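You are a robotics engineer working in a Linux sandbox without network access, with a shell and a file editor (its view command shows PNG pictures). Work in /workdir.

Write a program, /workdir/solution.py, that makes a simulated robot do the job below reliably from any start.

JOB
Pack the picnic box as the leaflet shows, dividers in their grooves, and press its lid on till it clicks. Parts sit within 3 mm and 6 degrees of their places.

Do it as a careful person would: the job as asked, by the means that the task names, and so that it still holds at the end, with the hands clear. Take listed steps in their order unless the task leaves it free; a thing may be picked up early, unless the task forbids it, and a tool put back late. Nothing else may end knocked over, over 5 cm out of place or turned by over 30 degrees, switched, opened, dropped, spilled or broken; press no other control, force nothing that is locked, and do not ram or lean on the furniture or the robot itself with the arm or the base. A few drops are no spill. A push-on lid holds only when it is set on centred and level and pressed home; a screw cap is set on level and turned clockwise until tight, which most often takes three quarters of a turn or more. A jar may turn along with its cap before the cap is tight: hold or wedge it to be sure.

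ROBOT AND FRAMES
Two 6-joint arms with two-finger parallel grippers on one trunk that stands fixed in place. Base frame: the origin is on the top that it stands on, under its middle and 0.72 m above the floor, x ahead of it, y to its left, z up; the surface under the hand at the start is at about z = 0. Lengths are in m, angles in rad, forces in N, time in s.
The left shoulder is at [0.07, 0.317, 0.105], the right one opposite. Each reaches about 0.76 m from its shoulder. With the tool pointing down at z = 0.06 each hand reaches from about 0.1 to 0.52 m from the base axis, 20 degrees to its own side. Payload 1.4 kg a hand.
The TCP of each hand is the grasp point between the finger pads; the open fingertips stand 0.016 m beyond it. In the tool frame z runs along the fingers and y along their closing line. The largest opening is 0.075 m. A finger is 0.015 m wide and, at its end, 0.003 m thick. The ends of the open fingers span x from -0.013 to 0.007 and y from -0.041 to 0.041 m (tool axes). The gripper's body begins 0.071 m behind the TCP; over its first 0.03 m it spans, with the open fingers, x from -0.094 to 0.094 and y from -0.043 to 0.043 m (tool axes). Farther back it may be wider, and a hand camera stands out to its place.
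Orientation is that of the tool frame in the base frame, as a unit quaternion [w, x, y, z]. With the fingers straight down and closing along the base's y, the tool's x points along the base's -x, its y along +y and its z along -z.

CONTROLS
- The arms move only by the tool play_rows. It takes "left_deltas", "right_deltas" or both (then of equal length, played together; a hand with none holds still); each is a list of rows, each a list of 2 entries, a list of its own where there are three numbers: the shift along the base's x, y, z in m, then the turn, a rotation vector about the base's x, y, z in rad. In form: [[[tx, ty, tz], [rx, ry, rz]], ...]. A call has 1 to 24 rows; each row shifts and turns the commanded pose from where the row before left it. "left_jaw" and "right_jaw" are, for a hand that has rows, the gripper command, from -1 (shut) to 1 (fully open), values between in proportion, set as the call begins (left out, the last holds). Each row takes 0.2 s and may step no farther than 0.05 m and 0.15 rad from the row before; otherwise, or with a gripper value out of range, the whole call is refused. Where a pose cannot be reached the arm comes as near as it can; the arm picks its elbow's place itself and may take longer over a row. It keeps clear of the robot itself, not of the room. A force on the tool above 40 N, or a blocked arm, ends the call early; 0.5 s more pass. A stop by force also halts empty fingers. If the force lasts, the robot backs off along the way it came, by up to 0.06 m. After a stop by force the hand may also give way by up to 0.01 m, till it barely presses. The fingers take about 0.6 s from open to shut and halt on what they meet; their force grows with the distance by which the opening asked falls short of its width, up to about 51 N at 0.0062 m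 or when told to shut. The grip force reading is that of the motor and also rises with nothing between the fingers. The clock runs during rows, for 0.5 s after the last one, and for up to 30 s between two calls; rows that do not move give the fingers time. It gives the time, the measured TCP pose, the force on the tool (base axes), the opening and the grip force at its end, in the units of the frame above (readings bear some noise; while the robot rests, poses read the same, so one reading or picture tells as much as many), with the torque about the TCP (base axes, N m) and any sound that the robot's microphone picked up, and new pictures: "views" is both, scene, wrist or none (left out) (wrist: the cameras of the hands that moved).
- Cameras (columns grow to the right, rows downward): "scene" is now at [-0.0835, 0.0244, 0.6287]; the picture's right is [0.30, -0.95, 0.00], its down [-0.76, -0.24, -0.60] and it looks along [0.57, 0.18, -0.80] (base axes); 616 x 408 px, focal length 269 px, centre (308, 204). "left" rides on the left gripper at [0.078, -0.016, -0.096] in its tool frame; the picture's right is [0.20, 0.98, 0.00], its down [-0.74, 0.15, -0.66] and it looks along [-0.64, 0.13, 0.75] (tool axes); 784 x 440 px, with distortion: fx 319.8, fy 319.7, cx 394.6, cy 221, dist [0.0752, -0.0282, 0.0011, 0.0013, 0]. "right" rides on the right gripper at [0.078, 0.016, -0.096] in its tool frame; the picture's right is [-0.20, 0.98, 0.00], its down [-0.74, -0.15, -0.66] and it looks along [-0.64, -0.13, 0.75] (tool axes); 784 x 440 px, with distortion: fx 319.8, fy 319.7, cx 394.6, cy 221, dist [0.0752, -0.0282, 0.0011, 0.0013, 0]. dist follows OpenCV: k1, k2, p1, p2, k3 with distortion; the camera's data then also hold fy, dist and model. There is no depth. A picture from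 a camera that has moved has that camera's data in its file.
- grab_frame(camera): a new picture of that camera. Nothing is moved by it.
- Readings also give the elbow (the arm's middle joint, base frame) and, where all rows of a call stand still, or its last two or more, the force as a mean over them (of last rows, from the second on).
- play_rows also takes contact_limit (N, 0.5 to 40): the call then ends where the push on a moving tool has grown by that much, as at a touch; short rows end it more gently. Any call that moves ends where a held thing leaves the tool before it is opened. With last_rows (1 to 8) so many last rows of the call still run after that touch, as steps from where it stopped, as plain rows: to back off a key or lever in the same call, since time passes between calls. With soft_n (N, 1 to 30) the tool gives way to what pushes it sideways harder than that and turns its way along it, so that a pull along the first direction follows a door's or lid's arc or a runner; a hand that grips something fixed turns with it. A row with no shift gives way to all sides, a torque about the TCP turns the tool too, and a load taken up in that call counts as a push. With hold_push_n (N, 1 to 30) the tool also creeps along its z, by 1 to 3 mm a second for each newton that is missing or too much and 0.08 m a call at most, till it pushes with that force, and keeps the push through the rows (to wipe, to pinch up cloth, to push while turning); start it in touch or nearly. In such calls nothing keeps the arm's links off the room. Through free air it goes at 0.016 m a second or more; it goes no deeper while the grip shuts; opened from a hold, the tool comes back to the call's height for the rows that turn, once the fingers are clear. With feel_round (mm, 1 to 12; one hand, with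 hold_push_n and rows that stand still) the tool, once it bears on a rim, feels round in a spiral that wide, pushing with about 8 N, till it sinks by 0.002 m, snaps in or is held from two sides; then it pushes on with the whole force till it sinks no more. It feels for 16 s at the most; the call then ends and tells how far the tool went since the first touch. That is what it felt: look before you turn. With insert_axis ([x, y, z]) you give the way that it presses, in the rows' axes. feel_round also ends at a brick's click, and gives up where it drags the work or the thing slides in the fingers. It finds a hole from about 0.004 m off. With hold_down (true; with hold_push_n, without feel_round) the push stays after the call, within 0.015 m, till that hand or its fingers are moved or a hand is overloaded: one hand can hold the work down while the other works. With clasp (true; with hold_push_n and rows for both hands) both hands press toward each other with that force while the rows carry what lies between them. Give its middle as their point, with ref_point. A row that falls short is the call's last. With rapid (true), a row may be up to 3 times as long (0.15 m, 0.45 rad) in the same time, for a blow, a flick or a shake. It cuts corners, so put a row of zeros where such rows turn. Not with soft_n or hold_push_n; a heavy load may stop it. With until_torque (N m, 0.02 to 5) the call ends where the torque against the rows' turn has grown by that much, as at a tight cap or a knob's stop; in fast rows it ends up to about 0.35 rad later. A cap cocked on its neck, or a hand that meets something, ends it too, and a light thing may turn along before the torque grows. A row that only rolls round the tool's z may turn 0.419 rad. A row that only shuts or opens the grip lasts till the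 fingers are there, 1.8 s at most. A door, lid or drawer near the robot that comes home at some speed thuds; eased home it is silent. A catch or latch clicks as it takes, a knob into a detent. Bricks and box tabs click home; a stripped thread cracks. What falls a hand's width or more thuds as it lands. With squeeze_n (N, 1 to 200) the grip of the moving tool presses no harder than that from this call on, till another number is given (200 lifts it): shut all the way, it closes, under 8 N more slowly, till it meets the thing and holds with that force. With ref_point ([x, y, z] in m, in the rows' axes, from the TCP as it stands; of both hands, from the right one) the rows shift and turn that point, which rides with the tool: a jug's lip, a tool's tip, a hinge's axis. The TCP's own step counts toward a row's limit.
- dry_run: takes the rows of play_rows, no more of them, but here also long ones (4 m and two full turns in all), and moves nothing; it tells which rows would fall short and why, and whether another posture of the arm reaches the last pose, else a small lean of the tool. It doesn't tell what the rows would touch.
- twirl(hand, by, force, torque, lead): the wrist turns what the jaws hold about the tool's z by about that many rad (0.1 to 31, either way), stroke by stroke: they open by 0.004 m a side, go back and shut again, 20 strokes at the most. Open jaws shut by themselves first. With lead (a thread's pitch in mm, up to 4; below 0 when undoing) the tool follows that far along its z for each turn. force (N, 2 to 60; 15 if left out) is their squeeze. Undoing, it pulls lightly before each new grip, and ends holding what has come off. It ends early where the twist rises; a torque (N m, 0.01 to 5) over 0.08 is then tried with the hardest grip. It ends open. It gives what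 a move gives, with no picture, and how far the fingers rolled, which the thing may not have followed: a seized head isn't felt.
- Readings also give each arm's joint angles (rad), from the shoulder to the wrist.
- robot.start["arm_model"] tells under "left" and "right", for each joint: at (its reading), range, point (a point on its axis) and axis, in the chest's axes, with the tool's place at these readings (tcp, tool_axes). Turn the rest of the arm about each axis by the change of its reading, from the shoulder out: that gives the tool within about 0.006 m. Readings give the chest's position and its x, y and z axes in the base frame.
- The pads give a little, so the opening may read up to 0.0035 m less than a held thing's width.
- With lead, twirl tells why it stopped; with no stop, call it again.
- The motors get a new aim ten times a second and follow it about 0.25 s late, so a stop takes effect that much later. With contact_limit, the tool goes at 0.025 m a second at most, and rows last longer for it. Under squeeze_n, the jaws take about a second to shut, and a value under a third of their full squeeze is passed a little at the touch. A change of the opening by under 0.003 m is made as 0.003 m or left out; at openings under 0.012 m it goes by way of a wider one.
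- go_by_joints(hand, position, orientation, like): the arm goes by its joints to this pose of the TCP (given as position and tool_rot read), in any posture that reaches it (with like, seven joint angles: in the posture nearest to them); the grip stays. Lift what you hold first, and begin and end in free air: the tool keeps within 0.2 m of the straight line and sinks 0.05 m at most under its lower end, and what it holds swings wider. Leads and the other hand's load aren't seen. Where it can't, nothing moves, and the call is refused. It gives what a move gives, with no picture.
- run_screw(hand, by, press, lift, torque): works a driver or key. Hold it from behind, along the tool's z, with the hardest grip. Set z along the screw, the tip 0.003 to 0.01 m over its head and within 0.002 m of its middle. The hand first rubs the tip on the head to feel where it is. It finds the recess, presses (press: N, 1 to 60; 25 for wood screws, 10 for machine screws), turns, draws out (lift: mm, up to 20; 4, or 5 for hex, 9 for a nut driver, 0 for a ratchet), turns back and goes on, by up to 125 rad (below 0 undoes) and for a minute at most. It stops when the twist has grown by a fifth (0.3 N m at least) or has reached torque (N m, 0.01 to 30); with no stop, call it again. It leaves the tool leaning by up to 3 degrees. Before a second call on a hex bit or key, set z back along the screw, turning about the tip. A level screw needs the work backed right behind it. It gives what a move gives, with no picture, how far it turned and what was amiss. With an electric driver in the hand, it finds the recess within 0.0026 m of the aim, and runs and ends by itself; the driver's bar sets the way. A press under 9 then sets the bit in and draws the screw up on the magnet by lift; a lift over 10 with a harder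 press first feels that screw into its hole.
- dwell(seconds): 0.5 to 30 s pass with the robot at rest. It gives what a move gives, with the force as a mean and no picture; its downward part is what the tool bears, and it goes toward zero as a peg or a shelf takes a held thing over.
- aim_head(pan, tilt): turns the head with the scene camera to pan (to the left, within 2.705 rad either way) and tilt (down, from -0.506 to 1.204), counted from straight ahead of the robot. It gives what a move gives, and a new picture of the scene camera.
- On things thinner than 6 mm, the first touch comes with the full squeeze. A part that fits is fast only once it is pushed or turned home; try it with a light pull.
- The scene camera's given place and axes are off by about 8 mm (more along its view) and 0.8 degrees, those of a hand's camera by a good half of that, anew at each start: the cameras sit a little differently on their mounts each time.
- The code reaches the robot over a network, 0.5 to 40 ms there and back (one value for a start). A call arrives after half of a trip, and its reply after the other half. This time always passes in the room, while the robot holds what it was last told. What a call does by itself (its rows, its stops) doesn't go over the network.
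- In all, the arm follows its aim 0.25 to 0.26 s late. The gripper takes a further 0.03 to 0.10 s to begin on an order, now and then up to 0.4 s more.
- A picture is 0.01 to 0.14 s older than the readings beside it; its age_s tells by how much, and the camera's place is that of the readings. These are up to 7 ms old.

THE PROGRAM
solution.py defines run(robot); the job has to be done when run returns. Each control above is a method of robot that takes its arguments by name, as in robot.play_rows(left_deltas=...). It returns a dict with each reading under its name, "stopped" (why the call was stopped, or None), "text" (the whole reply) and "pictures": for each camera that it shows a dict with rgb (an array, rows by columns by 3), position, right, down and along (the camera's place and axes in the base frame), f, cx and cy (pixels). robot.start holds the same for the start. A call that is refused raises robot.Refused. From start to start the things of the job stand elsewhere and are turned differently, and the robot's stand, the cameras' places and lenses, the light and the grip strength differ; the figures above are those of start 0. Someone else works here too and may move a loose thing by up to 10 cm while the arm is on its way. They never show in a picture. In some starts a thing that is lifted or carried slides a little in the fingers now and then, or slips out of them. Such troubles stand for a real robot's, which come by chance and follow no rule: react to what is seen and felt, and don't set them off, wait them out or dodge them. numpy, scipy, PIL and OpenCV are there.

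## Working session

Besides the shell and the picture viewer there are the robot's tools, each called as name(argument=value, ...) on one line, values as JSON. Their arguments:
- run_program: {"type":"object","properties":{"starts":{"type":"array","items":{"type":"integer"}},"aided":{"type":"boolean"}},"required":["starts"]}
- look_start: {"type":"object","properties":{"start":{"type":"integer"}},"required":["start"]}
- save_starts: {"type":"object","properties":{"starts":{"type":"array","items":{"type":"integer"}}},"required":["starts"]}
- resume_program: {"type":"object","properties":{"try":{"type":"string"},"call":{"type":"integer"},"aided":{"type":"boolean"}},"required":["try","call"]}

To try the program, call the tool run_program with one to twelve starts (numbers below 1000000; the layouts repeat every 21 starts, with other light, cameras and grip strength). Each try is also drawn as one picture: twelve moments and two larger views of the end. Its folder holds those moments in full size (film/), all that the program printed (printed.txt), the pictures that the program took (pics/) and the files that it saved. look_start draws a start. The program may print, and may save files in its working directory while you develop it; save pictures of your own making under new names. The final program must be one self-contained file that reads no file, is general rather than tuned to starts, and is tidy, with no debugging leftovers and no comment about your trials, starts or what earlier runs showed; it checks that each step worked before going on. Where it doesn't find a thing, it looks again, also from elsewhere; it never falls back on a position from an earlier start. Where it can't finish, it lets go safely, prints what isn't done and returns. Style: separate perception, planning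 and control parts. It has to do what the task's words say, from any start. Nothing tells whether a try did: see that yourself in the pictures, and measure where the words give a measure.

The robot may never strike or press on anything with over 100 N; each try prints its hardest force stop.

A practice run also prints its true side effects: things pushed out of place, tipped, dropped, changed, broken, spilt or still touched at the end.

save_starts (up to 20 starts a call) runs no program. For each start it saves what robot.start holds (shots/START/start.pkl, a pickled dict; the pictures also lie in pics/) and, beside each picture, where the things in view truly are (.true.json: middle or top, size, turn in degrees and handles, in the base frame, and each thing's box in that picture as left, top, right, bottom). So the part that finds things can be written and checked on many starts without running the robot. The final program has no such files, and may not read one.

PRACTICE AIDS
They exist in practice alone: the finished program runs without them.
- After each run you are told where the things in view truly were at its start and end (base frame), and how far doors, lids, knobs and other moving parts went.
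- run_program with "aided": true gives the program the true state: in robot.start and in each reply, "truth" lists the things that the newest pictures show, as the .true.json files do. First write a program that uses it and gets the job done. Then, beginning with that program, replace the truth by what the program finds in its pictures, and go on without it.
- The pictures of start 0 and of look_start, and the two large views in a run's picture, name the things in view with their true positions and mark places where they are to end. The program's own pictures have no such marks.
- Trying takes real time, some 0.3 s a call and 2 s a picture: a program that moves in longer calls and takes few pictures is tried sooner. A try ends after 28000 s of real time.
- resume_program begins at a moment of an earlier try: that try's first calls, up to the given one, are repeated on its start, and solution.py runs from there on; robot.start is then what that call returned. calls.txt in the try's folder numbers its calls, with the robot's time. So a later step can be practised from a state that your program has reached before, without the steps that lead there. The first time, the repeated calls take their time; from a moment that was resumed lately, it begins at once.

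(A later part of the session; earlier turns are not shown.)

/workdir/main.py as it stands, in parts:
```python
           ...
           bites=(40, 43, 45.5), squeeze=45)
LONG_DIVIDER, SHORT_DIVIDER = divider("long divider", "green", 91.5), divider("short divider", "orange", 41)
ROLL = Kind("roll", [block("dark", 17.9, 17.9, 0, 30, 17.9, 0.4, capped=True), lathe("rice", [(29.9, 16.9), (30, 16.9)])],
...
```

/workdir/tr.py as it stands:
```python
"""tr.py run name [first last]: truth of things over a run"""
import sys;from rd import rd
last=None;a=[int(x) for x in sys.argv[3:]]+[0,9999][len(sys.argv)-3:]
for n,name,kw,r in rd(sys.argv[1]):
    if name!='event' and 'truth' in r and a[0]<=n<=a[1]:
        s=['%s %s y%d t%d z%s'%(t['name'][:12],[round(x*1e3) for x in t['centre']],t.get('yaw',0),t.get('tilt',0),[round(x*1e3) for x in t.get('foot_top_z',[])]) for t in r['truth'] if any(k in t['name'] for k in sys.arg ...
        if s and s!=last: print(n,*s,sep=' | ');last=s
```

View /workdir/v/a.png

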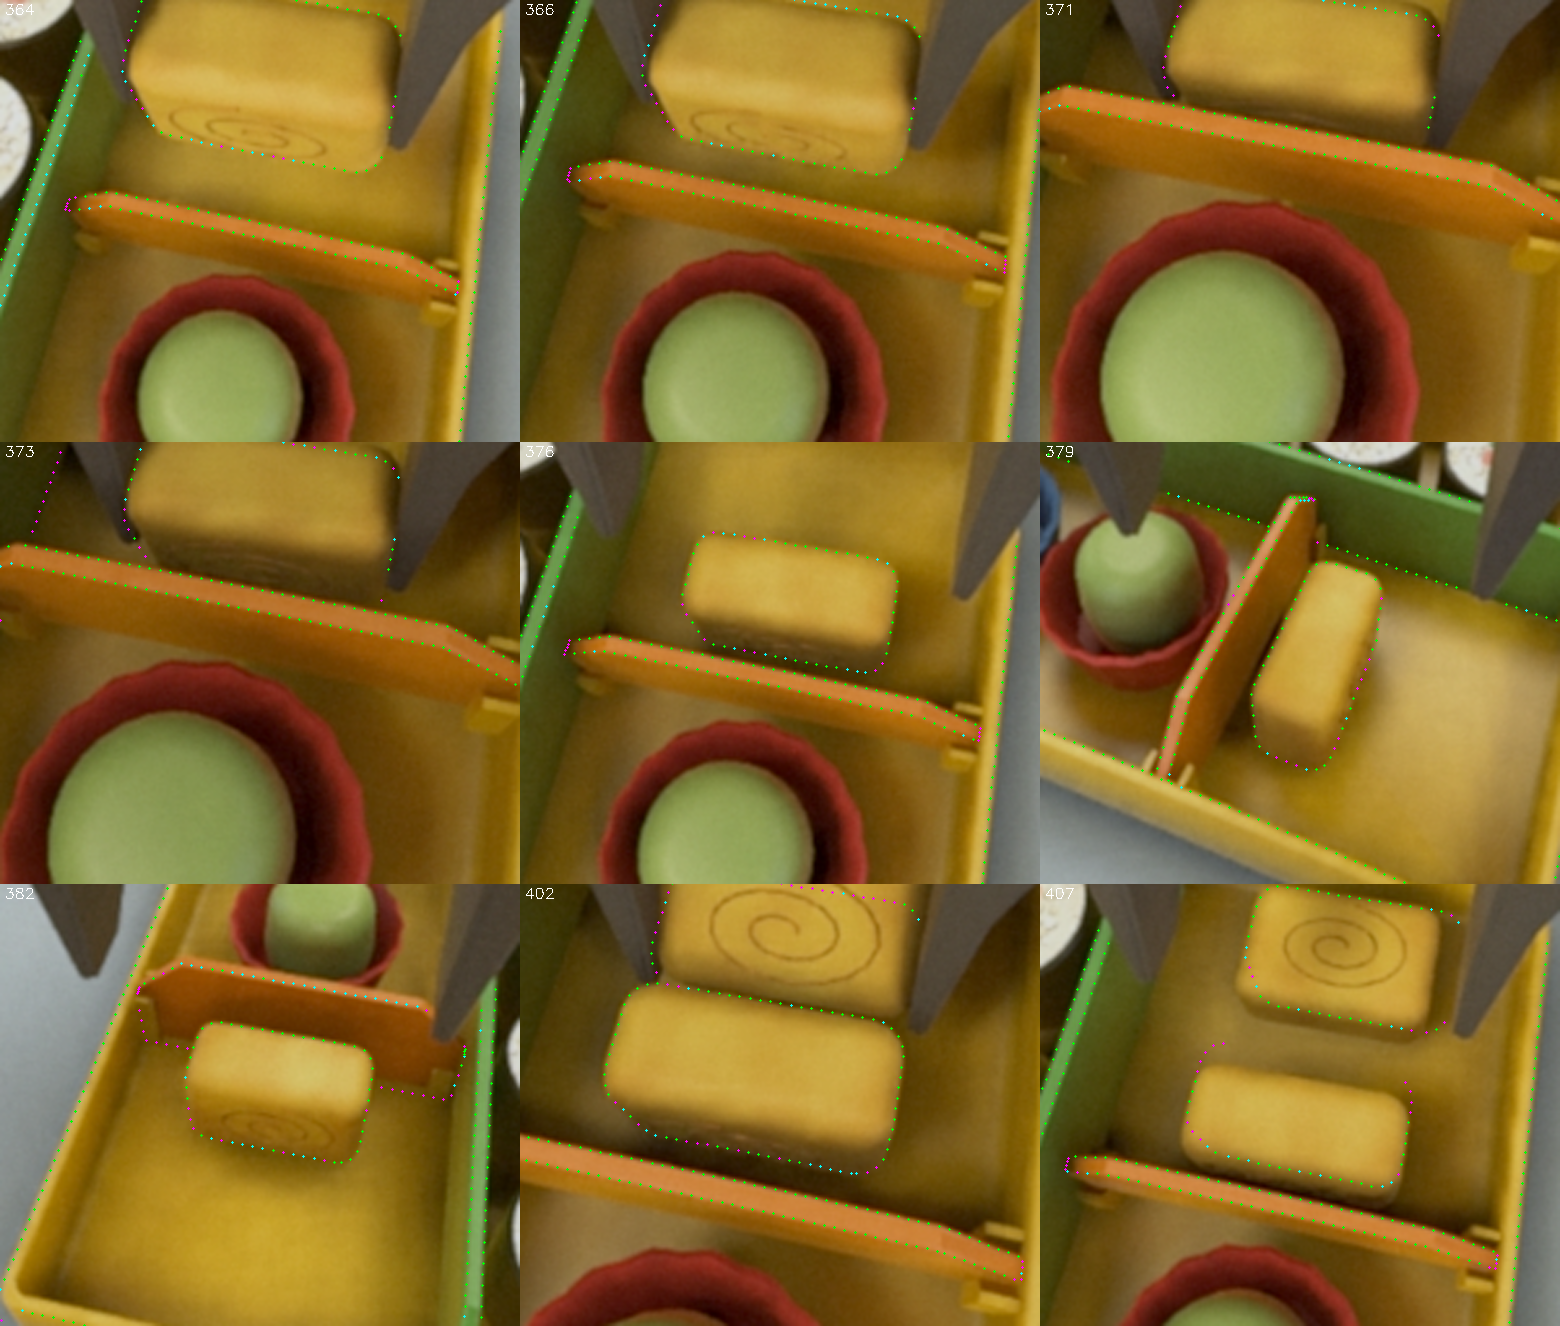

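```bash
cd /workdir; python3 tr.py 34.75 "cup,picnic box,lid" 240 540 | cut -c1-200 | sed 's/fluted //g;s/picnic //g' | awk -F'|' '{k=$2 $3; print}' | awk '$1<272 || $1>440' | tail -42; sed -n '/^ 46[9]/,$p' runs/034_start75/dev.txt | grep -v "   slide\|=== " | cut -c1-160 | sed 's/long divider/LD/;s/short divider/SD/;s/look left//'| head -70
```

```text
263 | cup [420, 300, 56] y-45 t2 z[43, 68] | cup [235, 321, 15] y-43 t13 z[-1, 32] | snap lid [712, 465, 31] y131 t0 z[6, 55] | box [393, 237, 19] y-135 t0 z[6, 32]
265 | cup [420, 299, 56] y-45 t2 z[44, 68] | cup [235, 321, 15] y-43 t13 z[-1, 32] | snap lid [712, 465, 31] y131 t0 z[6, 55] | box [393, 237, 19] y-135 t0 z[6, 32]
267 | cup [419, 300, 22] y-44 t0 z[10, 33] | cup [235, 321, 15] y-43 t13 z[-1, 32] | snap lid [712, 465, 31] y131 t0 z[6, 55] | box [393, 237, 19] y-135 t0 z[6, 32]
269 | cup [419, 300, 21] y-44 t0 z[10, 33] | cup [235, 321, 15] y-43 t13 z[-1, 32] | snap lid [712, 465, 31] y131 t0 z[6, 55] | box [393, 237, 19] y-135 t0 z[6, 32]
453 | cup [419, 300, 21] y-44 t0 z[10, 33] | cup [385, 264, 21] y-112 t0 z[10, 33] | snap lid [712, 465, 31] y131 t0 z[6, 55] | cupcake [532, -409, 192] y0 t0 z[]
460 | cup [419, 300, 21] y-44 t0 z[10, 33] | cup [385, 264, 21] y-112 t0 z[10, 33] | snap lid [714, 464, 31] y131 t0 z[6, 55] | cupcake [532, -409, 192] y0 t0 z[]
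461 | cup [419, 300, 21] y-44 t0 z[10, 33] | cup [385, 264, 21] y-112 t0 z[10, 33] | snap lid [711, 463, 87] y130 t1 z[61, 113] | cupcake [532, -409, 192] y0 t0 z[]
463 | cup [419, 300, 21] y-44 t0 z[10, 33] | cup [385, 264, 21] y-112 t0 z[10, 33] | snap lid [519, 486, 91] y46 t1 z[64, 118] | cupcake [532, -409, 192] y0 t0 z[]
465 | cup [419, 300, 21] y-44 t0 z[10, 33] | cup [385, 264, 21] y-112 t0 z[10, 33] | snap lid [519, 484, 31] y45 t0 z[6, 55] | cupcake [532, -409, 192] y0 t0 z[]
474 | cup [419, 300, 21] y-44 t0 z[10, 33] | cup [385, 264, 21] y-112 t0 z[10, 33] | snap lid [519, 484, 31] y45 t0 z[6, 55] | box [393, 237, 19] y-135 t0 z[6, 32]
478 | cup [419, 300, 21] y-44 t0 z[10, 33] | cup [385, 264, 21] y-112 t0 z[10, 33] | snap lid [519, 483, 31] y45 t0 z[6, 55] | box [393, 237, 19] y-135 t0 z[6, 32]
479 | cup [419, 300, 21] y-44 t0 z[10, 33] | cup [385, 264, 21] y-112 t0 z[10, 33] | snap lid [519, 483, 91] y45 t0 z[66, 116] | cupcake [532, -409, 192] y0 t0 z[]
480 | cup [419, 300, 21] y-44 t0 z[10, 33] | cup [385, 264, 21] y-112 t0 z[10, 33] | snap lid [518, 483, 90] y45 t0 z[65, 116] | cupcake [532, -409, 192] y0 t0 z[]
481 | cup [419, 300, 21] y-44 t0 z[10, 33] | cup [385, 264, 21] y-112 t0 z[10, 33] | snap lid [388, 236, 90] y47 t1 z[64, 116] | box [393, 237, 19] y-135 t0 z[6, 32]
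483 | cup [419, 300, 21] y-44 t0 z[10, 33] | cup [385, 264, 21] y-112 t0 z[10, 33] | snap lid [390, 236, 75] y45 t0 z[50, 100] | box [393, 237, 19] y-135 t0 z[6, 32]
485 | cup [419, 300, 21] y-44 t0 z[10, 33] | cup [385, 264, 21] y-112 t0 z[10, 33] | snap lid [389, 234, 63] y45 t0 z[38, 89] | box [393, 237, 19] y-135 t0 z[6, 32]
487 | cup [419, 300, 21] y-44 t0 z[10, 33] | cup [385, 264, 21] y-112 t0 z[10, 33] | snap lid [390, 234, 63] y45 t1 z[37, 88] | box [393, 237, 19] y-135 t0 z[6, 32]
489 | cup [419, 300, 21] y-44 t0 z[10, 33] | cup [385, 264, 21] y-112 t0 z[10, 33] | snap lid [390, 235, 63] y45 t0 z[38, 88] | box [393, 237, 19] y-135 t0 z[6, 32]
491 | cup [419, 300, 21] y-44 t0 z[10, 33] | cup [385, 264, 21] y-112 t0 z[10, 33] | snap lid [391, 235, 54] y45 t2 z[26, 81] | box [393, 237, 19] y-135 t0 z[6, 32]
492 | cup [419, 300, 21] y-44 t0 z[10, 33] | cup [385, 264, 21] y-112 t0 z[10, 33] | snap lid [391, 235, 53] y45 t2 z[26, 81] | box [393, 237, 19] y-135 t0 z[6, 32]
495 | cup [420, 300, 21] y-44 t0 z[10, 33] | cup [385, 264, 21] y-112 t0 z[10, 33] | snap lid [391, 235, 53] y45 t2 z[25, 81] | box [393, 237, 19] y-135 t0 z[6, 32]
496 | cup [420, 300, 21] y-44 t0 z[10, 33] | cup [385, 264, 21] y-112 t0 z[10, 33] | snap lid [391, 235, 54] y45 t2 z[26, 81] | box [393, 237, 19] y-135 t0 z[6, 32]
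497 | cup [419, 298, 21] y-44 t0 z[10, 33] | cup [384, 263, 21] y-112 t0 z[10, 33] | snap lid [392, 236, 53] y45 t1 z[26, 79] | box [393, 237, 19] y-135 t0 z[6, 32]
498 | cup [419, 298, 21] y-44 t0 z[10, 33] | cup [384, 263, 21] y-112 t0 z[10, 33] | snap lid [392, 235, 91] y45 t1 z[65, 117] | box [393, 237, 19] y-135 t0 z[6, 32]
500 | cup [419, 298, 21] y-44 t0 z[10, 33] | cup [384, 263, 21] y-112 t0 z[10, 33] | snap lid [391, 234, 91] y45 t1 z[66, 117] | box [393, 237, 19] y-135 t0 z[6, 32]
502 | cup [419, 298, 21] y-44 t0 z[10, 33] | cup [384, 263, 21] y-112 t0 z[10, 33] | snap lid [390, 234, 75] y45 t0 z[50, 100] | box [393, 237, 19] y-135 t0 z[6, 32]
504 | cup [419, 298, 21] y-44 t0 z[10, 33] | cup [384, 263, 21] y-112 t0 z[10, 33] | snap lid [389, 235, 61] y45 t0 z[36, 86] | box [393, 237, 19] y-135 t0 z[6, 32]
506 | cup [419, 298, 21] y-44 t0 z[10, 33] | cup [384, 263, 21] y-112 t0 z[10, 33] | snap lid [390, 234, 64] y45 t0 z[39, 90] | box [393, 237, 19] y-135 t0 z[6, 32]
508 | cup [419, 298, 21] y-44 t0 z[10, 33] | cup [384, 263, 21] y-112 t0 z[10, 33] | snap lid [390, 235, 62] y45 t0 z[38, 87] | box [393, 237, 19] y-135 t0 z[6, 32]
510 | cup [419, 298, 21] y-44 t0 z[10, 33] | cup [384, 263, 21] y-112 t0 z[10, 33] | snap lid [390, 235, 54] y45 t2 z[26, 81] | box [393, 237, 19] y-135 t0 z[6, 32]
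511 | cup [419, 298, 21] y-44 t0 z[10, 33] | cup [384, 263, 21] y-112 t0 z[10, 33] | snap lid [391, 235, 53] y45 t2 z[26, 81] | box [393, 237, 19] y-135 t0 z[6, 32]
513 | cup [419, 298, 21] y-44 t0 z[10, 33] | cup [385, 263, 21] y-112 t0 z[10, 33] | snap lid [391, 235, 53] y45 t2 z[26, 81] | box [393, 237, 19] y-135 t0 z[6, 32]
514 | cup [419, 298, 21] y-44 t0 z[10, 33] | cup [385, 263, 21] y-112 t0 z[10, 33] | snap lid [391, 235, 53] y45 t2 z[25, 81] | box [393, 237, 19] y-135 t0 z[6, 32]
515 | cup [417, 296, 21] y-44 t0 z[10, 33] | cup [384, 262, 21] y-112 t0 z[10, 33] | snap lid [392, 236, 53] y45 t1 z[26, 80] | box [393, 236, 19] y-135 t0 z[6, 32]
517 | cup [417, 296, 21] y-44 t0 z[10, 33] | cup [384, 262, 21] y-112 t0 z[10, 33] | snap lid [391, 235, 92] y45 t1 z[65, 118] | box [393, 236, 19] y-135 t0 z[6, 32]
519 | cup [417, 296, 21] y-44 t0 z[10, 33] | cup [384, 262, 21] y-112 t0 z[10, 33] | snap lid [391, 235, 92] y45 t1 z[67, 118] | box [393, 236, 19] y-135 t0 z[6, 32]
521 | cup [417, 296, 21] y-44 t0 z[10, 33] | cup [384, 262, 21] y-112 t0 z[10, 33] | snap lid [390, 234, 74] y45 t0 z[48, 99] | box [393, 236, 19] y-135 t0 z[6, 32]
523 | cup [417, 296, 21] y-44 t0 z[10, 33] | cup [384, 262, 21] y-112 t0 z[10, 33] | snap lid [391, 234, 63] y45 t0 z[38, 88] | box [393, 236, 19] y-135 t0 z[6, 32]
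525 | cup [416, 296, 21] y-44 t0 z[10, 33] | cup [383, 262, 21] y-112 t0 z[10, 33] | snap lid [391, 235, 53] y45 t1 z[26, 80] | box [392, 236, 19] y-135 t0 z[6, 32]
526 | cup [416, 296, 21] y-44 t0 z[10, 33] | cup [383, 262, 21] y-112 t0 z[10, 33] | snap lid [392, 235, 51] y45 t0 z[26, 77] | box [392, 236, 19] y-135 t0 z[6, 32]
527 | cup [416, 296, 21] y-44 t0 z[10, 33] | cup [383, 262, 21] y-112 t0 z[10, 33] | snap lid [392, 236, 50] y45 t0 z[26, 75] | box [392, 236, 19] y-135 t0 z[6, 32]
528 | cup [416, 296, 21] y-44 t0 z[10, 33] | cup [383, 262, 21] y-112 t0 z[10, 33] | snap lid [392, 236, 51] y45 t0 z[26, 75] | box [392, 236, 19] y-135 t0 z[6, 32]
 469  615.5  1612    0.5s mat 0.99/119 | WIDE | box 1.00/36 | LD 0.88/25 | lid 0.72/277
 469  615.5  1612 DONE lid inf [-265.9  -74.   -20.    -0.1    0.2   -1.6]
 469  615.5  1612 pick lid left [0.9 4.6] [515.9 478.4  30.6] tilt 20 True
 471  619.9  1618    travel [ 0.8 -0.2 -0.6  7.   0.7 -0.6]
 472  619.9  1620    0.3s mat 1.00/96 | lid 0.70/344
 475  621.9  1626    0.4s mat 1.00/93 | lid 0.72/350
 475  621.9  1626    miss [-1.2  0.4 -1.2 -3.   6.2 -1.5]
 477  624.3  1631    0.5s mat 1.00/82 | WIDE | lid 0.83/358
 477  624.3  1631    miss [-0.4  0.   0.6 -2.7  6.5 -4.2]
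 478  625.9  1634  holds 15.4 16.0 [37.5]
 480  627.8  1639 bring room 3.911397393351404
 481  630.6  1645    travel [  3.1   0.9   1.4  -0.5 -14.2   2.1]
 482  630.6  1648    0.7s mat 0.99/177 | WIDE | box 0.96/114 | LD 0.95/88 | SD 0.60/77 | lid 0.94/343
 484  633.1  1654    0.4s mat 1.00/184 | box 0.96/125 | LD 0.93/97 | SD 0.62/82 | lid 0.96/343
 484  633.1  1654    miss [ 0.1 -0.9 -0.5  0.8 -4.5 -1.2]
 486  635.3  1660    0.3s mat 0.99/181 | box 0.97/130 | LD 1.00/95 | SD 0.64/83 | lid 0.97/343
 486  635.3  1660    miss [ 0.8  0.9 -0.3  3.6 -4.9  1.1]
 488  637.2  1666    0.4s mat 1.00/179 | box 0.95/132 | LD 1.00/94 | SD 0.61/84 | lid 0.96/343
 488  637.2  1666    miss [-0.   1.2  0.2  2.4  2.6 -1.9]
 490  639.2  1671    0.3s mat 1.00/181 | box 0.98/130 | LD 1.00/97 | SD 0.61/84 | lid 0.96/343
 490  639.2  1671    miss [ 0.4 -0.   0.4  0.9 -2.9 -6.5]
 492  642.4  1679    press 3 [-0.2 -0.2 14.7]
 493  643.5  1682    press 7 [-1.9 -0.5 21.9]
 494  644.6  1685    press 11 [-1.9  0.  24.6]
 495  645.7  1688    press 15 [-3.6 -1.1 28.1]
 496  646.6  1691 SETBACK it has not snapped on
 497  647.9  1694  holds 15.4 16.0 [38.0]
 499  649.4  1698 bring room 4.102655149053662
 500  650.6  1700    travel [-0.   0.1  1.2 -5.4  0.2  4. ]
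 501  650.6  1702    0.5s mat 0.97/175 | box 0.96/120 | LD 0.92/87 | SD 0.64/78 | lid 0.95/344
 503  653.1  1708    0.4s mat 1.00/181 | box 0.95/128 | LD 0.95/95 | SD 0.62/81 | lid 0.96/344
 503  653.1  1708    miss [ 0.   0.1 -0.9  0.7 -1.4 -2.4]
 505  655.2  1714    0.5s mat 0.99/182 | box 0.95/132 | LD 0.99/97 | SD 0.62/85 | lid 0.95/342
 505  655.2  1714    miss [ 1.1 -0.6  1.8 -3.  -4.   3.8]
 507  657.3  1719    0.4s mat 0.99/180 | box 0.95/131 | LD 1.00/95 | SD 0.62/84 | lid 0.96/342
 507  657.3  1719    miss [ 0.   0.2 -1.2 -0.9  0.2 -2. ]
 509  659.2  1724    0.4s mat 1.00/182 | box 0.97/132 | LD 1.00/96 | SD 0.60/84 | lid 0.97/342
 509  659.2  1724    miss [ 0.7 -0.2  0.8 -1.9 -4.6 -0.6]
 511  662.5  1731    press 3 [-0.4 -0.2 13.5]
 512  663.6  1734    press 7 [-1.7 -0.4 21.7]
 513  664.7  1737    press 11 [-2.5 -0.6 25.3]
 514  665.8  1740    press 15 [-4.3 -0.8 29.9]
 515  666.7  1743 SETBACK it has not snapped on
 516  667.9  1746  holds 15.4 16.0 [37.3]
 518  669.4  1750 bring room 3.7113979239203063
 519  670.6  1752    travel [-0.5 -1.1  0.4 -6.6  4.2  2.1]
 520  670.6  1754    0.3s mat 0.99/175 | box 0.97/119 | LD 0.95/86 | SD 0.65/74 | lid 0.97/344
 522  672.9  1761    0.5s mat 1.00/180 | box 0.93/128 | LD 0.97/95 | SD 0.60/82 | lid 0.96/344
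 522  672.9  1761    miss [-0.1 -0.   0.6 -0.6 -0.4 -1.4]
 524  675.1  1766    0.5s mat 0.99/179 | box 0.95/132 | LD 1.00/93 | SD 0.61/83 | lid 0.96/344
 524  675.1  1766    miss [-0.7  0.2  0.   0.3  0.5 -2.6]
 526  678.5  1775    press 3 [ 0.7  0.7 12.5]
 527  679.6  1779 HEARD snap
 527  679.6  1779    press 7 [-0.5 -0.1 17.2]
 531  682.8  1789    0.9s mat 1.00/180 | box 0.54/28 | LD 0.93/90 | SD 0.61/82 | lid 0.84/311
 531  682.8  1789 DONE lid 0.79 [-2.3  0.1  0.6 -0.2 -0.2 -0. ]
 532  685.9  1793    travel [ 0.2 -1.5  0.2 -8.7  1.  -6.1]
 533  687.0  1795    travel [ 1.3 -1.2 -0.5 -3.7  2.7  1.5]
 533  687.0  1795 end
```

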